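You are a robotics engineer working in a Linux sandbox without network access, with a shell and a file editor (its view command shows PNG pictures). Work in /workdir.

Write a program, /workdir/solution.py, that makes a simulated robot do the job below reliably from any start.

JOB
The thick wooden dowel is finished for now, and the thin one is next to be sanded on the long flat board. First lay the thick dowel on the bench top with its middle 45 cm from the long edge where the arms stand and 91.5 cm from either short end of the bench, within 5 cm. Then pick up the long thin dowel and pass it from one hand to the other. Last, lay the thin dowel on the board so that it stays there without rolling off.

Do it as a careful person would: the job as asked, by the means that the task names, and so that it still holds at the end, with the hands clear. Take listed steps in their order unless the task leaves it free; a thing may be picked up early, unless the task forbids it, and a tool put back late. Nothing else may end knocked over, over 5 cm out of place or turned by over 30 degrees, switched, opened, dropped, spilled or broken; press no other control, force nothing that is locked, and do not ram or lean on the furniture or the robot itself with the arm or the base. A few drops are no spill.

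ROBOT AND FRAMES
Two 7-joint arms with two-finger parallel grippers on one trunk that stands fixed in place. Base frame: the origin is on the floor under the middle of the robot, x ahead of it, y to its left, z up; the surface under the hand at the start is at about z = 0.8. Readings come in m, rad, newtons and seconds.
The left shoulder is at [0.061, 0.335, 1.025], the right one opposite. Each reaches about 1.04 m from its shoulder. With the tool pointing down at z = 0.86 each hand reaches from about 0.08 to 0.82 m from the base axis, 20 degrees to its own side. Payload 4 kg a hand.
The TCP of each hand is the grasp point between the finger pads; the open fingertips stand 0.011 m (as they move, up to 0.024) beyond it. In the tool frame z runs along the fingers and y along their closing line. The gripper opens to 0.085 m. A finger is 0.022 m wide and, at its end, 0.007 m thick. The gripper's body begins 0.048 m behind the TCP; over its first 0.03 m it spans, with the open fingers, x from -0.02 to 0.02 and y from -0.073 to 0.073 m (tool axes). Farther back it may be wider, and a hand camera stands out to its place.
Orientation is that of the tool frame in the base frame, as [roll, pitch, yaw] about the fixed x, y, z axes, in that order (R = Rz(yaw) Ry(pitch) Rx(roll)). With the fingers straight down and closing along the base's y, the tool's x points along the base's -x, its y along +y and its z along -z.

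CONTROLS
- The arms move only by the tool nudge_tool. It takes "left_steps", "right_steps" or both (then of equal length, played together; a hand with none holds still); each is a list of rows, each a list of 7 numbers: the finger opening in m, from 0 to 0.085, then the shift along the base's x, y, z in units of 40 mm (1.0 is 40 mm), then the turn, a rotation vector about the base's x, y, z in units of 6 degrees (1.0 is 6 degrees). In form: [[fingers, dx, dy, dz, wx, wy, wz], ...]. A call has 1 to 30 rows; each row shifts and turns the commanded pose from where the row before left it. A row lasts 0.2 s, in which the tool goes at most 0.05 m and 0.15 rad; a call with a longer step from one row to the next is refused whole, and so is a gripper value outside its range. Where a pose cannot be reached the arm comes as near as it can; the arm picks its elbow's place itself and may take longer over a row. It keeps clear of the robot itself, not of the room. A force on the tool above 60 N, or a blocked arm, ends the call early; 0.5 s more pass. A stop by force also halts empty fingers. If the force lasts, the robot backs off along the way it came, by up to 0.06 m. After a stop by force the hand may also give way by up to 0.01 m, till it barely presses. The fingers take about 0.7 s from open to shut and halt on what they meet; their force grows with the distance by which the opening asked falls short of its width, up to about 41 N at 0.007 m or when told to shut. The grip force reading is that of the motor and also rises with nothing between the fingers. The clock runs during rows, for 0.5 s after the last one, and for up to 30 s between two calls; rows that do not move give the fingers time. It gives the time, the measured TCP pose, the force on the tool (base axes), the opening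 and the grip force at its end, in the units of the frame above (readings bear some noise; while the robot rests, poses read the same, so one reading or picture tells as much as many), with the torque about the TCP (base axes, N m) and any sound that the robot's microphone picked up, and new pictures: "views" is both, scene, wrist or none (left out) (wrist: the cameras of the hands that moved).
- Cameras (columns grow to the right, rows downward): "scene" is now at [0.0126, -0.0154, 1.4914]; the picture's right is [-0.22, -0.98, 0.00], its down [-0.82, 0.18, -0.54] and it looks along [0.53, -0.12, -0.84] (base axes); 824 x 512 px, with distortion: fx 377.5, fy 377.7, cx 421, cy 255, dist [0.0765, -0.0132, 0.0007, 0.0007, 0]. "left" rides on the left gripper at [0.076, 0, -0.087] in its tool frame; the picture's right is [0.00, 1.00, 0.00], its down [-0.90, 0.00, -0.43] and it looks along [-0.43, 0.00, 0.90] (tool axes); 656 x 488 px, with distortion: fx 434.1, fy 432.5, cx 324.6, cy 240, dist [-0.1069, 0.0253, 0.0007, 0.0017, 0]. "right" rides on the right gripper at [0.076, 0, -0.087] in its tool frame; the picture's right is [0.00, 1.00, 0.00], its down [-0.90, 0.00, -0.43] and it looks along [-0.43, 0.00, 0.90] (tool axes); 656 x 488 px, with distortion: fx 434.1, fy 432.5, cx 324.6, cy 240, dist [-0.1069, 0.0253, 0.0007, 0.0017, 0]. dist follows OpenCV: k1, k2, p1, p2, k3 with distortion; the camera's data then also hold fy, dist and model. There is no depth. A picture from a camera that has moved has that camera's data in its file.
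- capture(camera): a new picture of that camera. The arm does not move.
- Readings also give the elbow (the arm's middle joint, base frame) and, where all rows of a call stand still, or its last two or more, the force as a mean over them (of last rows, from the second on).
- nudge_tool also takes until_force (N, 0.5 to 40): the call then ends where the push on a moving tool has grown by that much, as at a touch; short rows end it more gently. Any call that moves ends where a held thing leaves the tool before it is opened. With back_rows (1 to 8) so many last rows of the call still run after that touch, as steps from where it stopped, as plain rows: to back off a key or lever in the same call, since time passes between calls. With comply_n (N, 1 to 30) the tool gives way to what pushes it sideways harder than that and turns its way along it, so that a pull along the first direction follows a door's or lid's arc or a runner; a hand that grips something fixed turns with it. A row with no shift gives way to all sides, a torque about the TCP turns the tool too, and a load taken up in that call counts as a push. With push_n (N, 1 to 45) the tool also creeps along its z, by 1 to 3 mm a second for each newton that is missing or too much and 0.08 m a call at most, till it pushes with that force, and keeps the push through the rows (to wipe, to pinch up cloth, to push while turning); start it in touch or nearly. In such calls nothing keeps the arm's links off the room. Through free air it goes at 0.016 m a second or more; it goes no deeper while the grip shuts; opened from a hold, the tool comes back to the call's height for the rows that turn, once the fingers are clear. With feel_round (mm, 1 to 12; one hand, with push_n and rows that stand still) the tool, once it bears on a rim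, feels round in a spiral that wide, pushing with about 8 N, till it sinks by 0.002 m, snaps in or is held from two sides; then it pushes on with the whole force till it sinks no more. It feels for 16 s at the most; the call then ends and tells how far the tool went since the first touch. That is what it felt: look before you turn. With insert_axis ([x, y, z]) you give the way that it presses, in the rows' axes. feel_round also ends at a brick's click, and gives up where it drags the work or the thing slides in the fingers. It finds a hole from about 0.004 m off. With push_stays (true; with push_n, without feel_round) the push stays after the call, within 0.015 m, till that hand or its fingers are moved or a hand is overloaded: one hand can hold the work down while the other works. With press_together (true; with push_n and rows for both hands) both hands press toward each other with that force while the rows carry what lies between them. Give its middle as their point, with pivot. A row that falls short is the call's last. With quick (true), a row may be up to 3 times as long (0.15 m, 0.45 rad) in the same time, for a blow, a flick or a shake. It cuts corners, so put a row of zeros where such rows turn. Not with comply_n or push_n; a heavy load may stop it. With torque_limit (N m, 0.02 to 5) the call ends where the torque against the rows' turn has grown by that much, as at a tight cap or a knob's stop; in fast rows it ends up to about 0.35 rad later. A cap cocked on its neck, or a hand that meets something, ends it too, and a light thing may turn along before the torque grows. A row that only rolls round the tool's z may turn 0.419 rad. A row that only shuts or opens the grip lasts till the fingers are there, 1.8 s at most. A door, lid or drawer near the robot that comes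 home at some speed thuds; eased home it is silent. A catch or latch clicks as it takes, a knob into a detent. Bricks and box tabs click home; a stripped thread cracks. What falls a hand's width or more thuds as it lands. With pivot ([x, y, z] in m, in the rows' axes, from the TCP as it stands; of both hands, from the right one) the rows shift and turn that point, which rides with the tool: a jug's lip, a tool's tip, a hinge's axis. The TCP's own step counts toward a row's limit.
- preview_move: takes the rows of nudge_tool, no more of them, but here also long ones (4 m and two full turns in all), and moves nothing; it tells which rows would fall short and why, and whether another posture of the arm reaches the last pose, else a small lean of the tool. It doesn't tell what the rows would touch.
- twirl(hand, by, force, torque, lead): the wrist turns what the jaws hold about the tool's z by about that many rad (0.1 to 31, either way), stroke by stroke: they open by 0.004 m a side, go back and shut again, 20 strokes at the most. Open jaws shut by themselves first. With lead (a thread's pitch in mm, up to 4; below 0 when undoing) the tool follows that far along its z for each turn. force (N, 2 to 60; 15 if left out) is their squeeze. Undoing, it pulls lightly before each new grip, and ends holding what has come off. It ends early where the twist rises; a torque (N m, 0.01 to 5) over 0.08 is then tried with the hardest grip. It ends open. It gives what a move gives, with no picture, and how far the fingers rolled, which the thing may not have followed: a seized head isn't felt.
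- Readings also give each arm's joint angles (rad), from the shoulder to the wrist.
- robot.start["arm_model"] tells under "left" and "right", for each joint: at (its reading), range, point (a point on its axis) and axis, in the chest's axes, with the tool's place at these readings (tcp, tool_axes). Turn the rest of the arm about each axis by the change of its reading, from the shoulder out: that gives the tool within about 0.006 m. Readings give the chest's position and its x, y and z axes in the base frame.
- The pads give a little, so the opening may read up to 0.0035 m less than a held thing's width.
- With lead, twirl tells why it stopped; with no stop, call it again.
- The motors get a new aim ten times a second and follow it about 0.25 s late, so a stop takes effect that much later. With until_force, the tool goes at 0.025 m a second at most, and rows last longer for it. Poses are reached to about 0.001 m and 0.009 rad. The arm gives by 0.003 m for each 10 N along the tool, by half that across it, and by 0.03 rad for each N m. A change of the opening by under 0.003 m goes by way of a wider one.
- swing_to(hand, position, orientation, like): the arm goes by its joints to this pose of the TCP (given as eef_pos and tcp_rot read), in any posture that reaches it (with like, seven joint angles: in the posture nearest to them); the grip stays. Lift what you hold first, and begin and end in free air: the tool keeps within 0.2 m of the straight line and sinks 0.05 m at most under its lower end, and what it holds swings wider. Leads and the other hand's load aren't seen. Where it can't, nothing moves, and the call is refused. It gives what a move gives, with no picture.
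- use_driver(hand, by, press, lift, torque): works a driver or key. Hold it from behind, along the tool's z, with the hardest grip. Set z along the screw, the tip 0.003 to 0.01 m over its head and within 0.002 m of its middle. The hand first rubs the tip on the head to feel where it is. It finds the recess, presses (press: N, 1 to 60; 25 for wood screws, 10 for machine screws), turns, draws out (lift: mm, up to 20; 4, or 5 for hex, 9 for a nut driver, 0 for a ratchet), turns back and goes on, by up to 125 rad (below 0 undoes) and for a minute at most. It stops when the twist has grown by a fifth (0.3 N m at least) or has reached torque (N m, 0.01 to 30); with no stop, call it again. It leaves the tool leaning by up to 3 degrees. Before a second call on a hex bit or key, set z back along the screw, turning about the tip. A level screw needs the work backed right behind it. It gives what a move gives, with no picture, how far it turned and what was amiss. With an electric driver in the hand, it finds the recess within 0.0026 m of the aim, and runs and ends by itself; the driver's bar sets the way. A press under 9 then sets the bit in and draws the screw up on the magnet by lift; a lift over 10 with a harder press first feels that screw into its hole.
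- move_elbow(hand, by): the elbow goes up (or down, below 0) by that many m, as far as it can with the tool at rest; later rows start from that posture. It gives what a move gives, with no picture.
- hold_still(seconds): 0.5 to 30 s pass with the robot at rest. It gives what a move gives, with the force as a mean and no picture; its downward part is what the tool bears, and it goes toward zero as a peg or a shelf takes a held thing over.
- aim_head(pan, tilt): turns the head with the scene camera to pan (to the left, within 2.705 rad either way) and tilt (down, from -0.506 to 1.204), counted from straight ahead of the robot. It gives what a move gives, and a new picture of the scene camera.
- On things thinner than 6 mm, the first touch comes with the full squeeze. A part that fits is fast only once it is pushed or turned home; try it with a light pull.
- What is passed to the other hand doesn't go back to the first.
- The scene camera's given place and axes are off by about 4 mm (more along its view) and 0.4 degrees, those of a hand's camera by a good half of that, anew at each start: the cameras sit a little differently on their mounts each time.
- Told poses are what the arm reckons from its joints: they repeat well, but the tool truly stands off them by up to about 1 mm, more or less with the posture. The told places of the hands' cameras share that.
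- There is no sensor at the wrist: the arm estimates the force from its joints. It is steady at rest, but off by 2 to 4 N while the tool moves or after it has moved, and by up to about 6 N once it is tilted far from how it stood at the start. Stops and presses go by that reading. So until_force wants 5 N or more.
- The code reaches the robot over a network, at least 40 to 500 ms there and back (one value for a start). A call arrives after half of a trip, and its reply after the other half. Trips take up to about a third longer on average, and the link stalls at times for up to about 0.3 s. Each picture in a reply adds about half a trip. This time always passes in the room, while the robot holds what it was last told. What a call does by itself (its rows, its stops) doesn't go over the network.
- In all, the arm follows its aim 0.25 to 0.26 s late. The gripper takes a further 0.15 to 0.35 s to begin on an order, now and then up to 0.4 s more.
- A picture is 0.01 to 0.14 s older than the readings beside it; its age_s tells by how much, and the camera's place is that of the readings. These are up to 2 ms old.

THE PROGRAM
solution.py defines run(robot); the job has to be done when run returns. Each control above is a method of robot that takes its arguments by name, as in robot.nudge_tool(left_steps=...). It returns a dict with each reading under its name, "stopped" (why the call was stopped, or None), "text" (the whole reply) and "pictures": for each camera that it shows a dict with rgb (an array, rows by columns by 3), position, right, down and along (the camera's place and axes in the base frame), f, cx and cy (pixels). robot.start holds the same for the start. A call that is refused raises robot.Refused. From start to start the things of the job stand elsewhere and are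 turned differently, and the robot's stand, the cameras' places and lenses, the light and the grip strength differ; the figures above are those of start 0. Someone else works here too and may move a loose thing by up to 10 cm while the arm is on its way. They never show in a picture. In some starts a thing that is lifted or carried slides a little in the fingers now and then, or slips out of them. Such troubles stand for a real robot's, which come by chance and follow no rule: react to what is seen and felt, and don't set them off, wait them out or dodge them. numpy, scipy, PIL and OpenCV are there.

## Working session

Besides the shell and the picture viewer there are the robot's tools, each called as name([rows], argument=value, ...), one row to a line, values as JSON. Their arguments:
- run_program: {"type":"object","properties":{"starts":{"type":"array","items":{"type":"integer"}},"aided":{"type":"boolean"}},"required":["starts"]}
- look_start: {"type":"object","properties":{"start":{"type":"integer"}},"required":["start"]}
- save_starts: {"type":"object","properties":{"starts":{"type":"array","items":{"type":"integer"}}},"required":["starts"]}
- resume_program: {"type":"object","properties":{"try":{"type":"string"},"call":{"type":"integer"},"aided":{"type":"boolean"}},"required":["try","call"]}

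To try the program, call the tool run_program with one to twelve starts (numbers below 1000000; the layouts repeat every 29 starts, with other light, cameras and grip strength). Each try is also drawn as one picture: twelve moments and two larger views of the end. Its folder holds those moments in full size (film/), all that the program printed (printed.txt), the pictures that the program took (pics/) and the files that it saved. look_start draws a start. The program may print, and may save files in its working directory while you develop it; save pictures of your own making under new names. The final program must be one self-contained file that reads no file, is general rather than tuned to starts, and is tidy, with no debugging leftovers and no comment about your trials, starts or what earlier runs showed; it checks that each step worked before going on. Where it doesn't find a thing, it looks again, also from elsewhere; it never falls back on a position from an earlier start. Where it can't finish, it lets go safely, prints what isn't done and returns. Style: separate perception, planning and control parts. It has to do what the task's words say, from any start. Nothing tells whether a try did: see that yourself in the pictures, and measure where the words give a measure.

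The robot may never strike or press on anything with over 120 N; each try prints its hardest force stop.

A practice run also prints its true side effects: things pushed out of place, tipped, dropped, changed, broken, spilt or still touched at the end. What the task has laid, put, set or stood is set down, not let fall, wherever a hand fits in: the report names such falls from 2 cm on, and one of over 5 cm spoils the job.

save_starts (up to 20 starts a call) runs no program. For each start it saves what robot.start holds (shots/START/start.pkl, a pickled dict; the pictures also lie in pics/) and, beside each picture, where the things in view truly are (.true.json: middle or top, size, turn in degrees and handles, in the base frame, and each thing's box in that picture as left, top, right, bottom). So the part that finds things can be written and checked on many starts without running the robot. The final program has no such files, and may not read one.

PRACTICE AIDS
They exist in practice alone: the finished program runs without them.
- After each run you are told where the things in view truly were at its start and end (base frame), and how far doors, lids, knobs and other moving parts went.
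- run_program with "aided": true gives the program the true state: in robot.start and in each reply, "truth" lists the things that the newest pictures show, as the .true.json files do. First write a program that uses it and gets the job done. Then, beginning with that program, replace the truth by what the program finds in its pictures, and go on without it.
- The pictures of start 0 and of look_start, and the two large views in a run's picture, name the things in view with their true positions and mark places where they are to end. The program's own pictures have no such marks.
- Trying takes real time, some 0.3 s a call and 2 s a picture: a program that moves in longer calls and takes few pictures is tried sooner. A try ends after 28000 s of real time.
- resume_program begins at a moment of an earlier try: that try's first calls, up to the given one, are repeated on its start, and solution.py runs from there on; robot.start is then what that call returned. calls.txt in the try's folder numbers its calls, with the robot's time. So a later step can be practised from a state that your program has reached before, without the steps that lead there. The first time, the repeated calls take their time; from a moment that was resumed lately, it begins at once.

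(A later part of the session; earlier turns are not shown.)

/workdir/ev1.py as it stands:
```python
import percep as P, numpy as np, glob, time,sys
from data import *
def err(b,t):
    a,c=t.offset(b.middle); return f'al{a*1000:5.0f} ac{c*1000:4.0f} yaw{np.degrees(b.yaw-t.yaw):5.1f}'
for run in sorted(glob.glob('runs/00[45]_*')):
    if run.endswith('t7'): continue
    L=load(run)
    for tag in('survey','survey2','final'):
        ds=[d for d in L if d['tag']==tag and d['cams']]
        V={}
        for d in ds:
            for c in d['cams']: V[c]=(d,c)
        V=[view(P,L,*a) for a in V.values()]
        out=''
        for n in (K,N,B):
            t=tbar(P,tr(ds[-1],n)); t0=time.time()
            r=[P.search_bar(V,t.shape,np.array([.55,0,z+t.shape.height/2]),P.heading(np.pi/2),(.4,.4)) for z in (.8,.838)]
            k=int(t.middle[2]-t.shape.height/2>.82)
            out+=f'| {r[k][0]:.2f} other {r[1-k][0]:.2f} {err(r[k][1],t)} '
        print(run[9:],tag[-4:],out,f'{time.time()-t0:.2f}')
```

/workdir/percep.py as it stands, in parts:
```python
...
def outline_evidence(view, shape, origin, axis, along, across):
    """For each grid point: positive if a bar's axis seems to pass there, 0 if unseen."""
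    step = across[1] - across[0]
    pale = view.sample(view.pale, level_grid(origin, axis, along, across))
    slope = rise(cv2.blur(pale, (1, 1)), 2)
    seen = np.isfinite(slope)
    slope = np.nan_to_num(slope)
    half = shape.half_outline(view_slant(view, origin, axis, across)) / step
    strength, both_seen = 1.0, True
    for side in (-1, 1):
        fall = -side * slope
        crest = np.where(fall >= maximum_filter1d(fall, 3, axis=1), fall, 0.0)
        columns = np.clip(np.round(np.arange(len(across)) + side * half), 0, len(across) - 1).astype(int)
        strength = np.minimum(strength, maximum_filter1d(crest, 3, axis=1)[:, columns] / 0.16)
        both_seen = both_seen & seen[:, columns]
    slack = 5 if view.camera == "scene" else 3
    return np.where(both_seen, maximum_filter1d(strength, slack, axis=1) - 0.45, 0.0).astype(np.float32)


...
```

```bash
cd /workdir; sed -i 's/rise(cv2.blur(pale, (1, 1)), 2)/rise(pale, 2)/' p_find.py; cat p_head.py p_view.py p_find.py > percep.py; python3 -W ignore ev1.py | cut -c6-
```

```text
0 rvey | 0.93 other 0.04 al    6 ac   1 yaw  0.3 | 1.15 other 0.18 al    6 ac   1 yaw -0.2 | 1.17 other 0.03 al    5 ac  -1 yaw  0.2  0.23
0 vey2 | 0.95 other 0.03 al   -2 ac   1 yaw -0.0 | 1.10 other 0.14 al    0 ac   1 yaw -0.2 | 0.82 other 0.05 al   -1 ac   1 yaw  0.2  0.23
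0 inal | 0.91 other 0.13 al   -2 ac   1 yaw -0.0 | 0.88 other 0.14 al   -2 ac   2 yaw  0.2 | 0.84 other 0.03 al    5 ac   1 yaw  0.2  0.23
3 rvey | 0.11 other 0.02 al  484 ac  -3 yaw -0.2 | 1.35 other 0.00 al   -4 ac   2 yaw -0.0 | 0.64 other 0.01 al    3 ac  -2 yaw  0.2  0.18
3 vey2 | 1.05 other 0.07 al   -4 ac   2 yaw -0.0 | 1.33 other 0.00 al   -4 ac   2 yaw -0.0 | 0.68 other 0.01 al    3 ac  -0 yaw  0.7  0.18
3 inal | 0.90 other 0.16 al   -4 ac   2 yaw -0.0 | 0.05 other 0.00 al -592 ac   1 yaw -0.3 | 0.75 other 0.01 al    3 ac  -0 yaw  0.7  0.17
1 rvey | 1.25 other 0.00 al    0 ac  -1 yaw  0.3 | 1.36 other 0.31 al    7 ac   1 yaw  0.1 | 1.55 other 0.00 al    5 ac  -1 yaw  0.2  0.18
1 vey2 | 0.62 other 0.16 al    2 ac   1 yaw -0.5 | 1.33 other 0.26 al    7 ac   1 yaw  0.5 | 1.29 other 0.00 al    5 ac  -1 yaw  0.2  0.24
1 inal | 0.61 other 0.18 al    2 ac   1 yaw -0.5 | 1.07 other 0.27 al   -1 ac  -1 yaw -0.3 | 1.11 other 0.00 al    5 ac  -1 yaw  0.2  0.23
12 rvey | 0.24 other 0.11 al   18 ac   8 yaw -0.6 | 0.79 other 0.12 al   -0 ac   5 yaw  0.4 | 0.03 other 0.01 al   11 ac   6 yaw -1.6  0.24
12 vey2 | 0.65 other 0.11 al    4 ac   8 yaw -0.5 | 0.77 other 0.13 al   -0 ac   5 yaw  0.4 | 0.12 other 0.01 al    5 ac   9 yaw  0.2  0.24
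12 inal | 0.51 other 0.26 al   -2 ac   8 yaw -0.5 | 0.40 other 0.21 al    6 ac   6 yaw -0.7 | 0.23 other 0.01 al    4 ac  11 yaw -0.3  0.24
13 rvey | 0.84 other 0.02 al    2 ac  -1 yaw  0.3 | 1.23 other 0.14 al    6 ac   3 yaw -0.1 | 0.75 other 0.01 al    7 ac  -2 yaw  0.2  0.24
13 vey2 | 1.01 other 0.11 al   -1 ac   2 yaw -0.0 | 1.22 other 0.13 al    6 ac   1 yaw -0.5 | 0.73 other 0.01 al   -5 ac  -0 yaw  0.2  0.23
13 inal | 0.97 other 0.14 al   -1 ac   2 yaw -0.5 | 0.81 other 0.14 al  -22 ac   2 yaw  0.2 | 0.74 other 0.02 al   -5 ac  -0 yaw  0.2  0.23
2 rvey | 0.84 other 0.03 al   -4 ac   1 yaw  0.3 | 1.26 other 0.06 al    6 ac  -0 yaw -0.3 | 0.78 other 0.01 al    7 ac  -1 yaw -0.3  0.17
2 vey2 | 1.13 other 0.05 al    4 ac   0 yaw -0.0 | 1.27 other 0.06 al    6 ac  -0 yaw -0.3 | 0.70 other 0.01 al    7 ac  -1 yaw -0.3  0.18
2 inal | 1.00 other 0.13 al    4 ac   0 yaw -0.0 | 0.66 other 0.30 al   -4 ac   1 yaw -0.3 | 0.77 other 0.01 al    7 ac  -1 yaw -0.3  0.19
25 rvey | 1.28 other 0.00 al   -4 ac   3 yaw  0.3 | 1.08 other 0.10 al    2 ac   4 yaw  0.4 | 1.44 other 0.00 al   -5 ac   2 yaw  0.2  0.20
25 vey2 | 0.80 other 0.15 al   -2 ac   2 yaw  0.9 | 0.98 other 0.17 al    2 ac   4 yaw  0.4 | 1.26 other 0.00 al   -5 ac   2 yaw  0.2  0.18
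25 inal | 0.90 other 0.17 al   -2 ac   4 yaw  0.5 | 1.07 other 0.20 al  -10 ac   3 yaw -0.3 | 1.00 other 0.00 al    7 ac   2 yaw  0.2  0.18
26 rvey | 1.31 other 0.00 al    2 ac   1 yaw  0.3 | 1.03 other 0.09 al    7 ac   2 yaw -0.6 | 1.23 other 0.00 al    1 ac  -1 yaw -0.3  0.20
26 vey2 | 0.60 other 0.16 al    4 ac   2 yaw -0.5 | 0.98 other 0.10 al    7 ac   2 yaw -0.6 | 1.07 other 0.00 al   -5 ac  -0 yaw  0.2  0.18
26 inal | 0.55 other 0.16 al    4 ac   0 yaw -0.5 | 1.03 other 0.13 al    1 ac   1 yaw  0.2 | 0.90 other 0.00 al    7 ac  -0 yaw  0.2  0.24
4 rvey | 1.11 other 0.04 al   -0 ac   1 yaw  0.3 | 1.29 other 0.22 al   14 ac   3 yaw -0.4 | 1.18 other 0.04 al    5 ac  -1 yaw  0.2  0.24
4 vey2 | 1.02 other 0.15 al    9 ac   4 yaw  0.5 | 1.29 other 0.19 al   14 ac   3 yaw -0.4 | 1.06 other 0.04 al    5 ac  -1 yaw  0.2  0.24
4 inal | 0.95 other 0.19 al    9 ac   4 yaw  0.5 | 0.91 other 0.12 al    4 ac   3 yaw  0.2 | 0.93 other 0.05 al    5 ac  -1 yaw  0.2  0.20
5 rvey | 1.05 other 0.06 al   -0 ac   1 yaw  0.3 | 1.34 other 0.02 al    5 ac   3 yaw  0.2 | 1.02 other 0.02 al    5 ac   1 yaw  0.2  0.19
5 vey2 | 0.91 other 0.46 al    9 ac   6 yaw -0.0 | 1.34 other 0.01 al   11 ac   3 yaw  0.2 | 0.92 other 0.02 al    5 ac   1 yaw  0.2  0.19
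5 inal | 0.87 other 0.39 al    3 ac   6 yaw -0.0 | 0.88 other 0.14 al  -43 ac   2 yaw -0.3 | 0.91 other 0.02 al    5 ac   1 yaw  0.2  0.24
6 rvey | 0.42 other 0.20 al   16 ac   2 yaw  0.7 | 0.71 other 0.58 al   73 ac  -1 yaw -0.2 | 0.41 other 0.00 al    3 ac  -6 yaw  0.2  0.23
6 vey2 | 0.33 other 0.24 al    7 ac   0 yaw -0.0 | 0.72 other 0.33 al    1 ac   1 yaw  0.7 | 0.00 other 0.00 al -738 ac-190 yaw 13.1  0.23
6 inal | 0.21 other 0.23 al   97 ac   2 yaw -0.0 | 0.16 other 0.27 al  -56 ac   2 yaw  0.2 | 0.01 other 0.00 al   -3 ac   8 yaw  0.2  0.23
8 rvey | 0.96 other 0.00 al    2 ac   1 yaw  0.7 | 1.18 other 0.23 al    4 ac   2 yaw -0.4 | 0.32 other 0.00 al  -11 ac   2 yaw  0.7  0.23
8 vey2 | 0.95 other 0.14 al   -7 ac   2 yaw -0.0 | 1.17 other 0.23 al   -2 ac   3 yaw  0.0 | 0.52 other 0.00 al  -11 ac   2 yaw  0.7  0.23
8 inal | 0.96 other 0.16 al   11 ac   2 yaw -0.0 | 0.65 other 0.01 al  -23 ac   3 yaw  0.7 | 0.36 other 0.00 al  -11 ac   2 yaw  0.7  0.23
9 rvey | 1.27 other 0.13 al   12 ac  -1 yaw  0.3 | 1.27 other 0.22 al   11 ac  -1 yaw -0.5 | 1.53 other 0.01 al    5 ac  -3 yaw  0.2  0.23
9 vey2 | 0.33 other 0.17 al    9 ac  -3 yaw -0.0 | 1.14 other 0.01 al   11 ac  -1 yaw -0.5 | 1.33 other 0.00 al    5 ac  -3 yaw  0.2  0.23
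9 inal | 0.40 other 0.19 al    3 ac  -4 yaw  0.9 | 1.05 other 0.23 al    5 ac   0 yaw  0.2 | 1.08 other 0.00 al    5 ac  -3 yaw  0.2  0.22
```

```bash
cd /workdir && ls -la && cat p_head.py p_view.py p_find.py
```

```text
total 100
drwxr-xr-x  7 agent agent 4096 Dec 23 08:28 .
drwxr-xr-x 22 root  root  4096 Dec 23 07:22 ..
-rw-r--r--  1 agent agent 4415 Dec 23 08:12 aided.py
-rw-r--r--  1 agent agent 1584 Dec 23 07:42 ctl.py
-rw-r--r--  1 agent agent 1760 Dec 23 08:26 data.py
-rw-r--r--  1 agent agent  910 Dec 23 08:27 ev1.py
-rw-r--r--  1 agent agent 1061 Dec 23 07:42 geo.py
-rw-r--r--  1 agent agent  618 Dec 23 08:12 logwrap.py
-rw-r--r--  1 agent agent  701 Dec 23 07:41 mont.py
-rw-r--r--  1 agent agent 3072 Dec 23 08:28 p_find.py
-rw-r--r--  1 agent agent 2028 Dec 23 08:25 p_head.py
-rw-r--r--  1 agent agent 4549 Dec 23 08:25 p_view.py
-rw-r--r--  1 agent agent 9649 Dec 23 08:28 percep.py
drwxr-xr-x  2 agent agent 4096 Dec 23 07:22 pics
drwxr-xr-x 17 agent agent 4096 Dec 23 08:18 runs
drwxr-xr-x 31 agent agent 4096 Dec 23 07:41 shots
-rw-r--r--  1 agent agent 6716 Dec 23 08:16 solution.py
drwxr-xr-x  3 agent agent 4096 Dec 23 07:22 start0
-rw-r--r--  1 agent agent  587 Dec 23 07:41 summ.py
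drwxr-xr-x  2 agent agent 4096 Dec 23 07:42 v
"""Lay the thick dowel aside, pass the thin one between the hands, lay it on the board."""

from dataclasses import dataclass, replace

import cv2
import numpy as np
from scipy.ndimage import maximum_filter1d, uniform_filter1d
from scipy.optimize import least_squares
from scipy.spatial.transform import Rotation

HANDS = ("left", "right")
SIDE = {"left": 1.0, "right": -1.0}
UP = np.array([0.0, 0.0, 1.0])
BENCH_Z = 0.8
BENCH_LENGTH = 1.83


def unit(vector):
    return vector / np.linalg.norm(vector)


def heading(yaw):
    return np.array([np.cos(yaw), np.sin(yaw), 0.0])


@dataclass(frozen=True)
class Shape:
    """Size of a long wooden thing."""
    name: str
    length: float
    width: float
    height: float
    round: bool

    def half_outline(self, slant):
        """Half its width as seen on a level plane through its axis; slant: tangent of the view."""
        if self.round:
            return self.width / 2 * np.hypot(1.0, slant)
        return self.width / 2 + self.height / 2 * np.abs(slant)


THICK = Shape("thick dowel", 0.762, 0.032, 0.032, True)
THIN = Shape("thin dowel", 0.914, 0.016, 0.016, True)
BOARD = Shape("board", 0.66, 0.089, 0.038, False)


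@dataclass(frozen=True)
class Bar:
    """A dowel or the board in space; its axis points to the robot's left."""
    shape: Shape
    middle: np.ndarray
    axis: np.ndarray

    @property
    def across(self):
        """Level direction square to the axis, away from the robot."""
        return unit(np.cross(self.axis, UP))

    @property
    def yaw(self):
        return np.arctan2(self.axis[1], self.axis[0])

    def at(self, along):
        return self.middle + np.multiply.outer(along, self.axis)

    def offset(self, point):
        """How far a point lies from the middle: along and across."""
        shift = point - self.middle
        return shift @ self.axis, shift @ self.across


def tool_pose(reading, hand):
    return (np.array(reading[f"{hand}_eef_pos"]),
            Rotation.from_euler("xyz", reading[f"{hand}_tcp_rot"]))


# ---------------------------------------------------------------- perception

def joint_points(model, reading, hand):
    """Places of an arm's seven joints in the base frame."""
    arm = model[hand]
    turn, shift, points = Rotation.identity(), np.zeros(3), []
    for now, then, point, axis in zip(reading[f"{hand}_joint angles"], arm["at"],
                                      np.array(arm["point"]), np.array(arm["axis"])):
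        points.append(turn.apply(point) + shift)
        turn = turn * Rotation.from_rotvec(unit(axis) * (now - then))
        shift = points[-1] - turn.apply(point)
    return np.array(points) @ np.array(reading["chest axes"]) + reading["chest position"]


def robot_capsules(model, reading, camera):
    """Capsules (end, end, radius) that cover what a camera can see of the robot."""
    capsules = []
    for hand in HANDS:
        place, turn = tool_pose(reading, hand)
        gap = reading[f"{hand}_width"] / 2
        parts = []
        for side in (1, -1):
            for edge in (0.007, -0.007):
                parts.append(([edge, side * (gap + 0.005), 0.02],
                              [edge, side * (gap + 0.005), -0.02], 0.007))
            parts.append(([0, side * (gap + 0.018), -0.005], [0, side * 0.055, -0.06], 0.019))
        if camera != hand:
            parts += [([0, 0, -0.06], [0, 0, -0.16], 0.05),
                      ([0.07, 0, -0.1], [0.05, 0, -0.17], 0.045)]
            joints = joint_points(model, reading, hand)
            joints[0] -= 0.05 * UP
            capsules += zip(joints[:-1], joints[1:], (0.062, 0.06, 0.06, 0.06, 0.052, 0.05))
        capsules += [(place + turn.apply(a), place + turn.apply(b), r) for a, b, r in parts]
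    return capsules


class View:
    """One picture with its camera; what the robot itself hides in it counts as unseen."""

    def __init__(self, camera, picture, capsules):
        self.camera = camera
        self.origin = np.array(picture["position"])
        self.axes = np.array([picture["right"], picture["down"], picture["along"]])
        self.focal = np.array([picture["f"], picture.get("fy", picture["f"])])
        self.centre = np.array([picture["cx"], picture["cy"]])
        self.dist = np.array(picture.get("dist", np.zeros(5)), float)
        rgb = cv2.GaussianBlur(picture["rgb"].astype(np.float32), (0, 0), 0.6)
        self.colour = np.log(rgb + 12.0)
        self.colour[self._hidden(rgb.shape[:2], capsules)] = np.nan
        # Bare softwood reflects far more blue than the oiled bench, in light and in shade.
        self.pale = self.colour[..., 2] - 0.5 * self.colour[..., 0]

    def _hidden(self, size, capsules, step=4):
        rows, cols = np.mgrid[step / 2:size[0]:step, step / 2:size[1]:step]
        flat = cv2.undistortPoints(
            ((np.stack([cols, rows], -1) - self.centre) / self.focal).reshape(-1, 1, 2),
            np.eye(3), self.dist)[:, 0]
        self.field = np.max(np.sum(flat ** 2, 1)) * 1.05
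        rays = np.c_[flat, np.ones(len(flat))] @ self.axes
        rays /= np.linalg.norm(rays, axis=1, keepdims=True)
        hidden = np.zeros(len(rays), bool)
        for a, b, radius in capsules:
            a, link = a - self.origin, b - a
            ray_a, ray_link = rays @ a, rays @ link
            share = np.clip((ray_a * ray_link - a @ link) / (link @ link - ray_link ** 2 + 1e-9), 0, 1)
            depth = ray_a + share * ray_link
            miss = a @ a + share * (2 * a @ link + share * (link @ link)) - depth ** 2
            hidden |= (depth > 0) & (miss < radius ** 2)
        hidden = hidden.reshape(rows.shape).astype(np.uint8)
        return cv2.resize(hidden, size[::-1], interpolation=cv2.INTER_NEAREST) > 0

    def sample(self, image, points):
        """Values of an image of this view at a 2-D grid of points; NaN where unseen."""
        local = ((points - self.origin) @ self.axes.T).astype(np.float32)
        depth = np.maximum(local[..., 2], 1e-3)
        x, y = local[..., 0] / depth, local[..., 1] / depth
        r2 = np.minimum(x * x + y * y, 100.0)
        k1, k2, p1, p2, k3 = self.dist.tolist()
        gain = 1 + r2 * (k1 + r2 * (k2 + r2 * k3))
        u = self.focal[0] * (x * gain + 2 * p1 * x * y + p2 * (r2 + 2 * x * x)) + self.centre[0]
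        v = self.focal[1] * (y * gain + 2 * p2 * x * y + p1 * (r2 + 2 * y * y)) + self.centre[1]
        u[r2 > self.field] = -10
        return cv2.remap(image, u.astype(np.float32), v.astype(np.float32), cv2.INTER_LINEAR,
                         borderMode=cv2.BORDER_CONSTANT, borderValue=(np.nan,) * 3)


def level_grid(origin, axis, along, across):
    """Points of a plane through origin: rows along axis, columns level and square to it."""
    sideways = unit(np.cross(axis, UP))
    return origin + along[:, None, None] * axis + across[None, :, None] * sideways


def rise(values, reach):
    """Change over 2 * reach columns, centred."""
    out = np.full_like(values, np.nan)
    out[:, reach:-reach] = values[:, 2 * reach:] - values[:, :-2 * reach]
    return out


def view_slant(view, origin, axis, across=0.0):
    """Tangent of the angle at which a camera looks across a line."""
    sideways = unit(np.cross(axis, UP))
    sight = origin - view.origin
    return (sight @ sideways + across) / -(sight @ np.cross(sideways, axis))


def outline_evidence(view, shape, origin, axis, along, across):
    """For each grid point: positive if a bar's axis seems to pass there, 0 if unseen."""
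    step = across[1] - across[0]
    pale = view.sample(view.pale, level_grid(origin, axis, along, across))
    slope = rise(pale, 2)
    seen = np.isfinite(slope)
    slope = np.nan_to_num(slope)
    half = shape.half_outline(view_slant(view, origin, axis, across)) / step
    strength, both_seen = 1.0, True
    for side in (-1, 1):
        fall = -side * slope
        crest = np.where(fall >= maximum_filter1d(fall, 3, axis=1), fall, 0.0)
        columns = np.clip(np.round(np.arange(len(across)) + side * half), 0, len(across) - 1).astype(int)
        strength = np.minimum(strength, maximum_filter1d(crest, 3, axis=1)[:, columns] / 0.16)
        both_seen = both_seen & seen[:, columns]
    slack = 5 if view.camera == "scene" else 3
    return np.where(both_seen, maximum_filter1d(strength, slack, axis=1) - 0.45, 0.0).astype(np.float32)


def sheared(image, lean):
    """The image with a line of that lean (columns per row) set upright about the middle row."""
    shear = np.float32([[1, lean, -lean * (image.shape[0] - 1) / 2], [0, 1, 0]])
    return cv2.warpAffine(image, shear, image.shape[::-1], flags=cv2.INTER_LINEAR | cv2.WARP_INVERSE_MAP)


def search_bar(views, shape, origin, axis, reach):
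    """Best bar in a plane through origin, within 16 degrees of axis: (score, bar)."""
    along = np.arange(-reach[0] - shape.length / 2, reach[0] + shape.length / 2, 0.006)
    along -= along.mean()
    across = np.arange(-reach[1] - 0.18, reach[1] + 0.18, 0.002)
    evidence = sum(outline_evidence(view, shape, origin, axis, along, across) for view in views)
    best = (-np.inf, None)
    for lean in np.arange(-0.288, 0.29, 0.008):
        rows = round(shape.length / np.hypot(1, lean) / 0.006)
        score = cv2.blur(sheared(evidence, lean * 3), (1, rows), borderType=cv2.BORDER_CONSTANT)
        row, column = np.unravel_index(np.argmax(score), score.shape)
        if score[row, column] > best[0]:
            sideways = unit(np.cross(axis, UP))
            middle = origin + along[row] * axis + (across[column] + lean * along[row]) * sideways
            best = (float(score[row, column]), Bar(shape, middle, unit(axis + lean * sideways)))
    return best
```

```bash
cd /workdir && cat ctl.py logwrap.py aided.py data.py ev1.py mont.py; ls runs runs/005_start1 runs/005_start1/pics
```

```text
import numpy as np
from scipy.spatial.transform import Rotation as Rot
def down(yaw): return Rot.from_euler('xyz',[np.pi,0,yaw])
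class C:
    def __init__(s,robot):
        s.robot=robot; s.r=robot.start; s.g={'left':.085,'right':.085}
    def pos(s,h): return np.array(s.r[h+'_eef_pos'])
    def rot(s,h): return Rot.from_euler('xyz',s.r[h+'_tcp_rot'])
    def rows(s,h,p,R,n):
        d=np.array(p)-s.pos(h); w=(R*s.rot(h).inv()).as_rotvec() if not np.isscalar(R) else np.array([0,0,R])
        t=np.diff((1-np.cos(np.linspace(0,np.pi,n+1)))/2)*.6+.4/n
        return [[s.g[h],*(d*k/.04),*(w*k/np.radians(6))] for k in t]
    def n(s,h,p,R,v=.045):
        d=np.linalg.norm(np.array(p)-s.pos(h)); w=(R*s.rot(h).inv()).magnitude() if not np.isscalar(R) else abs(R)
        return max(2,int(np.ceil(1.36*max(d/v,w/.145))))
    def move(s,v=.045,views=None,kw={},**t):
        n=max(s.n(h,*a,v) for h,a in t.items())
        rows={h+'_steps':s.rows(h,*a,n) for h,a in t.items()}
        for i in range(0,n,30):
            k=dict(kw)
            if views and i+30>=n:k['views']=views
            s.r=s.robot.nudge_tool(**{a:b[i:i+30] for a,b in rows.items()},**k)
        s.show(*t)
    def grip(s,h,g,n=1,views=None):
        s.g[h]=g
        s.r=s.robot.nudge_tool(**{h+'_steps':[[g,0,0,0,0,0,0]]*n},**({'views':views} if views else {})); s.show(h)
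    def show(s,*hs):
        for h in hs: print(s.r['time'],h,s.r[h+'_eef_pos'],s.r[h+'_tcp_rot'],'F',s.r[h+'_contact_force'],'M',s.r[h+'_moment'],'w',s.r[h+'_width'],s.r[h+'_gripper_force'],'q',s.r[h+'_joint angles'],s.r['stopped'])
import json as _json
class _Log:
    def __init__(s,robot):
        s._r=robot; s.start=robot.start; s.Refused=robot.Refused; s.n=0; s.tag=''
        s.f=open('log.jsonl','w'); s.put('start',{},robot.start)
    def put(s,name,kw,r):
        d={k:v for k,v in r.items() if k not in('pictures',)}
        d['cams']=list(r.get('pictures',{}) or {}); d['n']=s.n; d['call']=name; d['tag']=s.tag
        s.f.write(_json.dumps(d,default=lambda o:o.tolist())+'\n'); s.f.flush()
    def __getattr__(s,name):
        def call(**kw):
            r=getattr(s._r,name)(**kw); s.n+=1; s.put(name,kw,r); return r
        return call
def thing(c,name):
    for t in c.r['truth']:
        if t['name']==name: c.T[name]=t
    t=c.T[name]
    yaw=np.radians(t['yaw']%180)
    return np.array(t.get('centre',t.get('top'))),yaw,t.get('tilt')
def ax(y): return np.array([np.cos(y),np.sin(y),0])
def ori(h,yaw): return down(yaw if h=='left' else yaw-np.pi)
def rep(c,h,name,tag):
    p,y,t=thing(c,name)
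    print('   >>',tag,name,p,round(np.degrees(y)),t,'in hand',c.rot(h).inv().apply(p-c.pos(h)).round(4),'w',c.r[h+'_width'],c.r['stopped'], [l for l in c.r['text'].split('\n') if 'sound' in l or 'heard' in l])
def pick(c,h,name,off,z,op):
    for k in range(4):
        p,y,_=thing(c,name); z=p[2]+(0.0115 if 'thick' in name else .0177)
        g=p+off*ax(y)
        c.g[h]=op
        c.robot.tag='hover '+name
        c.move(**{h:([g[0],g[1],z+.11],ori(h,y))},views='both'); rep(c,h,name,'hover')
        p,y,_=thing(c,name); g=p+off*ax(y)
        if np.linalg.norm(g[:2]-c.pos(h)[:2])>.01: continue
        c.robot.tag='down '+name
        c.move(v=.015,**{h:([g[0],g[1],z],ori(h,y))},views='both'); rep(c,h,name,'down')
        p,y,_=thing(c,name); g=p+off*ax(y)
        if np.linalg.norm(g[:2]-c.pos(h)[:2])>.01:
            c.move(**{h:(c.pos(h)+[0,0,.1],c.rot(h))},views='scene'); continue
        c.grip(h,0,2); rep(c,h,name,'closed')
        c.robot.tag='lift '+name
        c.move(v=.012,**{h:(c.pos(h)+[0,0,.04 if 'thick' in name else .07],c.rot(h))},views='both'); rep(c,h,name,'lifted')
        if c.r[h+'_width']>.008: return True
def lay(c,h,name,goal,yaw,z,d):
    p,y,_=thing(c,name)
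    off=(c.pos(h)-p)@ax(y); g=goal+off*ax(yaw)
    c.robot.tag='carry '+name
    c.move(v=.025,**{h:([g[0],g[1],c.pos(h)[2]],ori(h,yaw))},views='both'); rep(c,h,name,'carried')
    if c.r[h+'_width']<.008: return False
    c.robot.tag='low '+name
    c.move(v=.015,**{h:([g[0],g[1],z+.012],ori(h,yaw))},views='both'); rep(c,h,name,'low')
    if c.r[h+'_width']<.008: return False
    c.move(v=.002,kw={'until_force':6},**{h:([g[0],g[1],z-.008],c.rot(h))}); rep(c,h,name,'touch')
    c.grip(h,d+.006,4); rep(c,h,name,'loose')
    c.grip(h,d+.025,3); rep(c,h,name,'open')
    c.robot.tag='laid '+name
    c.move(v=.015,**{h:(c.pos(h)+[0,0,.11],c.rot(h))},views='both'); rep(c,h,name,'up')
    return True
def run(robot):
    robot=_Log(robot)
    c=C(robot); c.T={t['name']:t for t in robot.start['truth']}
    K='thick four-spot dowel';N='thin dowel'
    HL=([.42,.27,1.15],down(np.pi/2));HR=([.42,-.27,1.15],down(-np.pi/2))
    robot.tag='survey'
    c.move(left=(HL[0],1.5*np.pi),right=(HR[0],-1.5*np.pi),views='wrist')
    for pan in (0.4,-0.4,0):
        c.r=robot.aim_head(pan=pan,tilt=0.98)
    b=thing(c,'bench top')[0]; goal=b+[.16,0,0]
    for k in range(3):
        if pick(c,'left',K,0,0,.085) and lay(c,'left',K,goal,np.pi/2,.8275,.032): break
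        c.grip('left',.085); c.move(left=HL,views='both')
    robot.tag='survey2'
    c.move(left=HL,views='both'); robot.capture(camera='right')
    for k in range(3):
        if pick(c,'right',N,-.06,0,.06):
            p,y,_=thing(c,N)
            m=np.array([b[0]-.01,0.0,c.pos('right')[2]])
            robot.tag='meet'
            c.g['left']=.06
            c.move(v=.025,right=(m-[0,.06,0],down(-np.pi/2)),left=(m+[0,.07,.08],down(np.pi/2)),views='both'); rep(c,'right',N,'meet')
            if c.r['right_width']>.008:
                p,y,_=thing(c,N)
                robot.tag='take'
                c.move(v=.015,left=([p[0],m[1]+.065,p[2]+.016],down(np.pi/2)),views='both'); rep(c,'right',N,'take')
                c.grip('left',0,2); rep(c,'left',N,'both')
                if c.r['left_width']>.008: break
        c.grip('left',.085);c.grip('right',.085); c.move(left=HL,right=HR,views='both')
    c.grip('right',.06,2); rep(c,'left',N,'given')
    robot.tag='given'
    c.move(v=.02,right=(c.pos('right')+[0,-.03,.08],c.rot('right')))
    c.move(right=HR,views='both'); robot.capture(camera='left'); rep(c,'left',N,'alone')
    for k in range(3):
        p,y,_=thing(c,'backer board top')
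        if c.r['left_width']>.008 and lay(c,'left',N,p+.03*ax(y),y,.838+.0245,.016): break
        c.grip('left',.085); c.move(left=HL,views='both')
        pick(c,'left',N,.03,0,.06)
    robot.tag='final'
    c.move(left=HL,views='both'); robot.capture(camera='right');rep(c,'left',N,'end');rep(c,'left',K,'end')
    c.r=robot.hold_still(seconds=5);rep(c,'left',N,'end');rep(c,'left',K,'end')
import json,glob,os,cv2,numpy as np,pickle
def load(run):
    """list of replies, with pictures attached lazily as paths"""
    L=[json.loads(l) for l in open(run+'/log.jsonl')]
    files={c:sorted(glob.glob(f'{run}/pics/*_{c}.png')) for c in('scene','left','right')}
    idx={c:0 for c in files}; state={}; known={}
    for d in L:
        if 'left_eef_pos' in d: state=d
        d['state']=state; d['paths']={}
        known.update({t['name']:t for t in d.get('truth',[])}); d['known']=dict(known)
        for c in d['cams']:
            d['paths'][c]=files[c][idx[c]]; idx[c]+=1
    for c in files: assert idx[c]==len(files[c]),(run,c)
    return L
def pic(path):
    p=json.load(open(path[:-4]+'.json'))
    for k in('position','right','down','along','dist'): p[k]=np.array(p[k],float)
    p['rgb']=cv2.imread(path)[...,::-1].copy(); return p
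def tr(d,name):
    return d['known'].get(name)
K='thick four-spot dowel';N='thin dowel';B='backer board top'
def view(P,L,d,c):
    p=pic(d['paths'][c]); return P.View(c,p,P.robot_capsules(L[0]['arm_model'],d['state'],c))
def tbar(P,t):
    sh={K:P.THICK,N:P.THIN,B:P.BOARD}[t['name']]
    return P.Bar(sh,np.array(t['centre']) if 'centre' in t else np.array(t['top'])-[0,0,.019],P.heading(np.radians(t['yaw']%180)))
def plot(curves,lo,hi,title,W=480,H=300):
    im=np.full((H,W,3),255,np.uint8); rng=np.random.default_rng(1)
    for c in curves:
        col=rng.integers(0,200,3).tolist()
        x=np.linspace(0,W-1,len(c)); y=(hi-c)/(hi-lo)*H; ok=np.isfinite(y)
        cv2.polylines(im,[np.c_[x[ok],y[ok]].astype(np.int32)],False,col,1,cv2.LINE_AA)
    cv2.line(im,(W//2,0),(W//2,H),(200,200,200)); cv2.putText(im,title+f' [{lo},{hi}]',(4,14),0,.5,(0,0,0)); cv2.rectangle(im,(0,0),(W-1,H-1),0)
    return im
import percep as P, numpy as np, glob, time,sys
from data import *
def err(b,t):
    a,c=t.offset(b.middle); return f'al{a*1000:5.0f} ac{c*1000:4.0f} yaw{np.degrees(b.yaw-t.yaw):5.1f}'
for run in sorted(glob.glob('runs/00[45]_*')):
    if run.endswith('t7'): continue
    L=load(run)
    for tag in('survey','survey2','final'):
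        ds=[d for d in L if d['tag']==tag and d['cams']]
        V={}
        for d in ds:
            for c in d['cams']: V[c]=(d,c)
        V=[view(P,L,*a) for a in V.values()]
        out=''
        for n in (K,N,B):
            t=tbar(P,tr(ds[-1],n)); t0=time.time()
            r=[P.search_bar(V,t.shape,np.array([.55,0,z+t.shape.height/2]),P.heading(np.pi/2),(.4,.4)) for z in (.8,.838)]
            k=int(t.middle[2]-t.shape.height/2>.82)
            out+=f'| {r[k][0]:.2f} other {r[1-k][0]:.2f} {err(r[k][1],t)} '
        print(run[9:],tag[-4:],out,f'{time.time()-t0:.2f}')
import sys,cv2,numpy as np
def montage(files,out,cols=3,w=660):
    ims=[]
    for f in files:
        im=cv2.imread(f) if isinstance(f,str) else f
        h=int(im.shape[0]*w/im.shape[1])
        im=cv2.resize(im,(w,h),interpolation=cv2.INTER_AREA)
        if isinstance(f,str): cv2.putText(im,f[-34:],(4,14),0,0.45,(0,255,255),1)
        ims.append(im)
    H=max(i.shape[0] for i in ims)
    ims=[np.pad(i,((0,H-i.shape[0]),(0,0),(0,0))) for i in ims]
    while len(ims)%cols: ims.append(np.zeros_like(ims[0]))
    cv2.imwrite(out,np.vstack([np.hstack(ims[i:i+cols]) for i in range(0,len(ims),cols)]))
if __name__=='__main__':
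    montage(sys.argv[4:],sys.argv[1],int(sys.argv[2]),int(sys.argv[3]))
runs:
003_start0
004_start0
004_start3
005_start1
005_start12
005_start13
005_start2
005_start25
005_start26
005_start4
005_start5
005_start6
005_start7
005_start8
005_start9

runs/005_start1:
calls.txt
film
film.png
log.jsonl
pics
printed.txt
solution.py
trace.txt

runs/005_start1/pics:
000_left.json
000_left.png
000_right.json
000_right.png
000_scene.json
000_scene.png
003_left.json
003_left.png
003_right.json
003_right.png
004_scene.json
004_scene.png
005_scene.json
005_scene.png
006_scene.json
006_scene.png
007_left.json
007_left.png
007_scene.json
007_scene.png
008_left.json
008_left.png
008_scene.json
008_scene.png
010_left.json
010_left.png
010_scene.json
010_scene.png
011_left.json
011_left.png
011_scene.json
011_scene.png
012_left.json
012_left.png
012_scene.json
012_scene.png
017_left.json
017_left.png
017_scene.json
017_scene.png
018_left.json
018_left.png
018_scene.json
018_scene.png
019_right.json
019_right.png
020_right.json
020_right.png
020_scene.json
020_scene.png
021_right.json
021_right.png
021_scene.json
021_scene.png
023_right.json
023_right.png
023_scene.json
023_scene.png
024_left.json
024_left.png
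024_right.json
024_right.png
024_scene.json
024_scene.png
025_left.json
025_left.png
025_scene.json
025_scene.png
030_right.json
030_right.png
030_scene.json
030_scene.png
031_left.json
031_left.png
032_left.json
032_left.png
032_scene.json
032_scene.png
033_left.json
033_left.png
033_scene.json
033_scene.png
038_left.json
038_left.png
038_scene.json
038_scene.png
039_left.json
039_left.png
039_scene.json
039_scene.png
040_right.json
040_right.png
```

```bash
cd /workdir && python mont.py v/a.png 3 640 runs/005_start1/pics/006_scene.png runs/005_start1/pics/003_left.png runs/005_start1/pics/003_right.png runs/004_start3/pics/006_scene.png runs/004_start3/pics/003_left.png runs/004_start3/pics/003_right.png runs/005_start6/pics/006_scene.png runs/005_start6/pics/003_left.png runs/005_start6/pics/003_right.png; cat runs/005_start1/pics/006_scene.json; ls runs/004_start3/pics | head -20
```

```text
{"position": [0.0157, -0.0001, 1.493], "right": [-0.0017, -1.0, 0.0], "down": [-0.8299, 0.0014, -0.558], "along": [0.558, -0.0009, -0.8299], "f": 336.5, "cx": 421.0, "cy": 255.0, "fy": 336.7, "dist": [0.0765, -0.0132, 0.0007, 0.0007, 0], "model": "radial", "age_s": 0.038}000_left.json
000_left.png
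000_right.json
000_right.png
000_scene.json
000_scene.png
003_left.json
003_left.png
003_right.json
003_right.png
004_scene.json
004_scene.png
005_scene.json
005_scene.png
006_scene.json
006_scene.png
007_left.json
007_left.png
007_scene.json
007_scene.png
```

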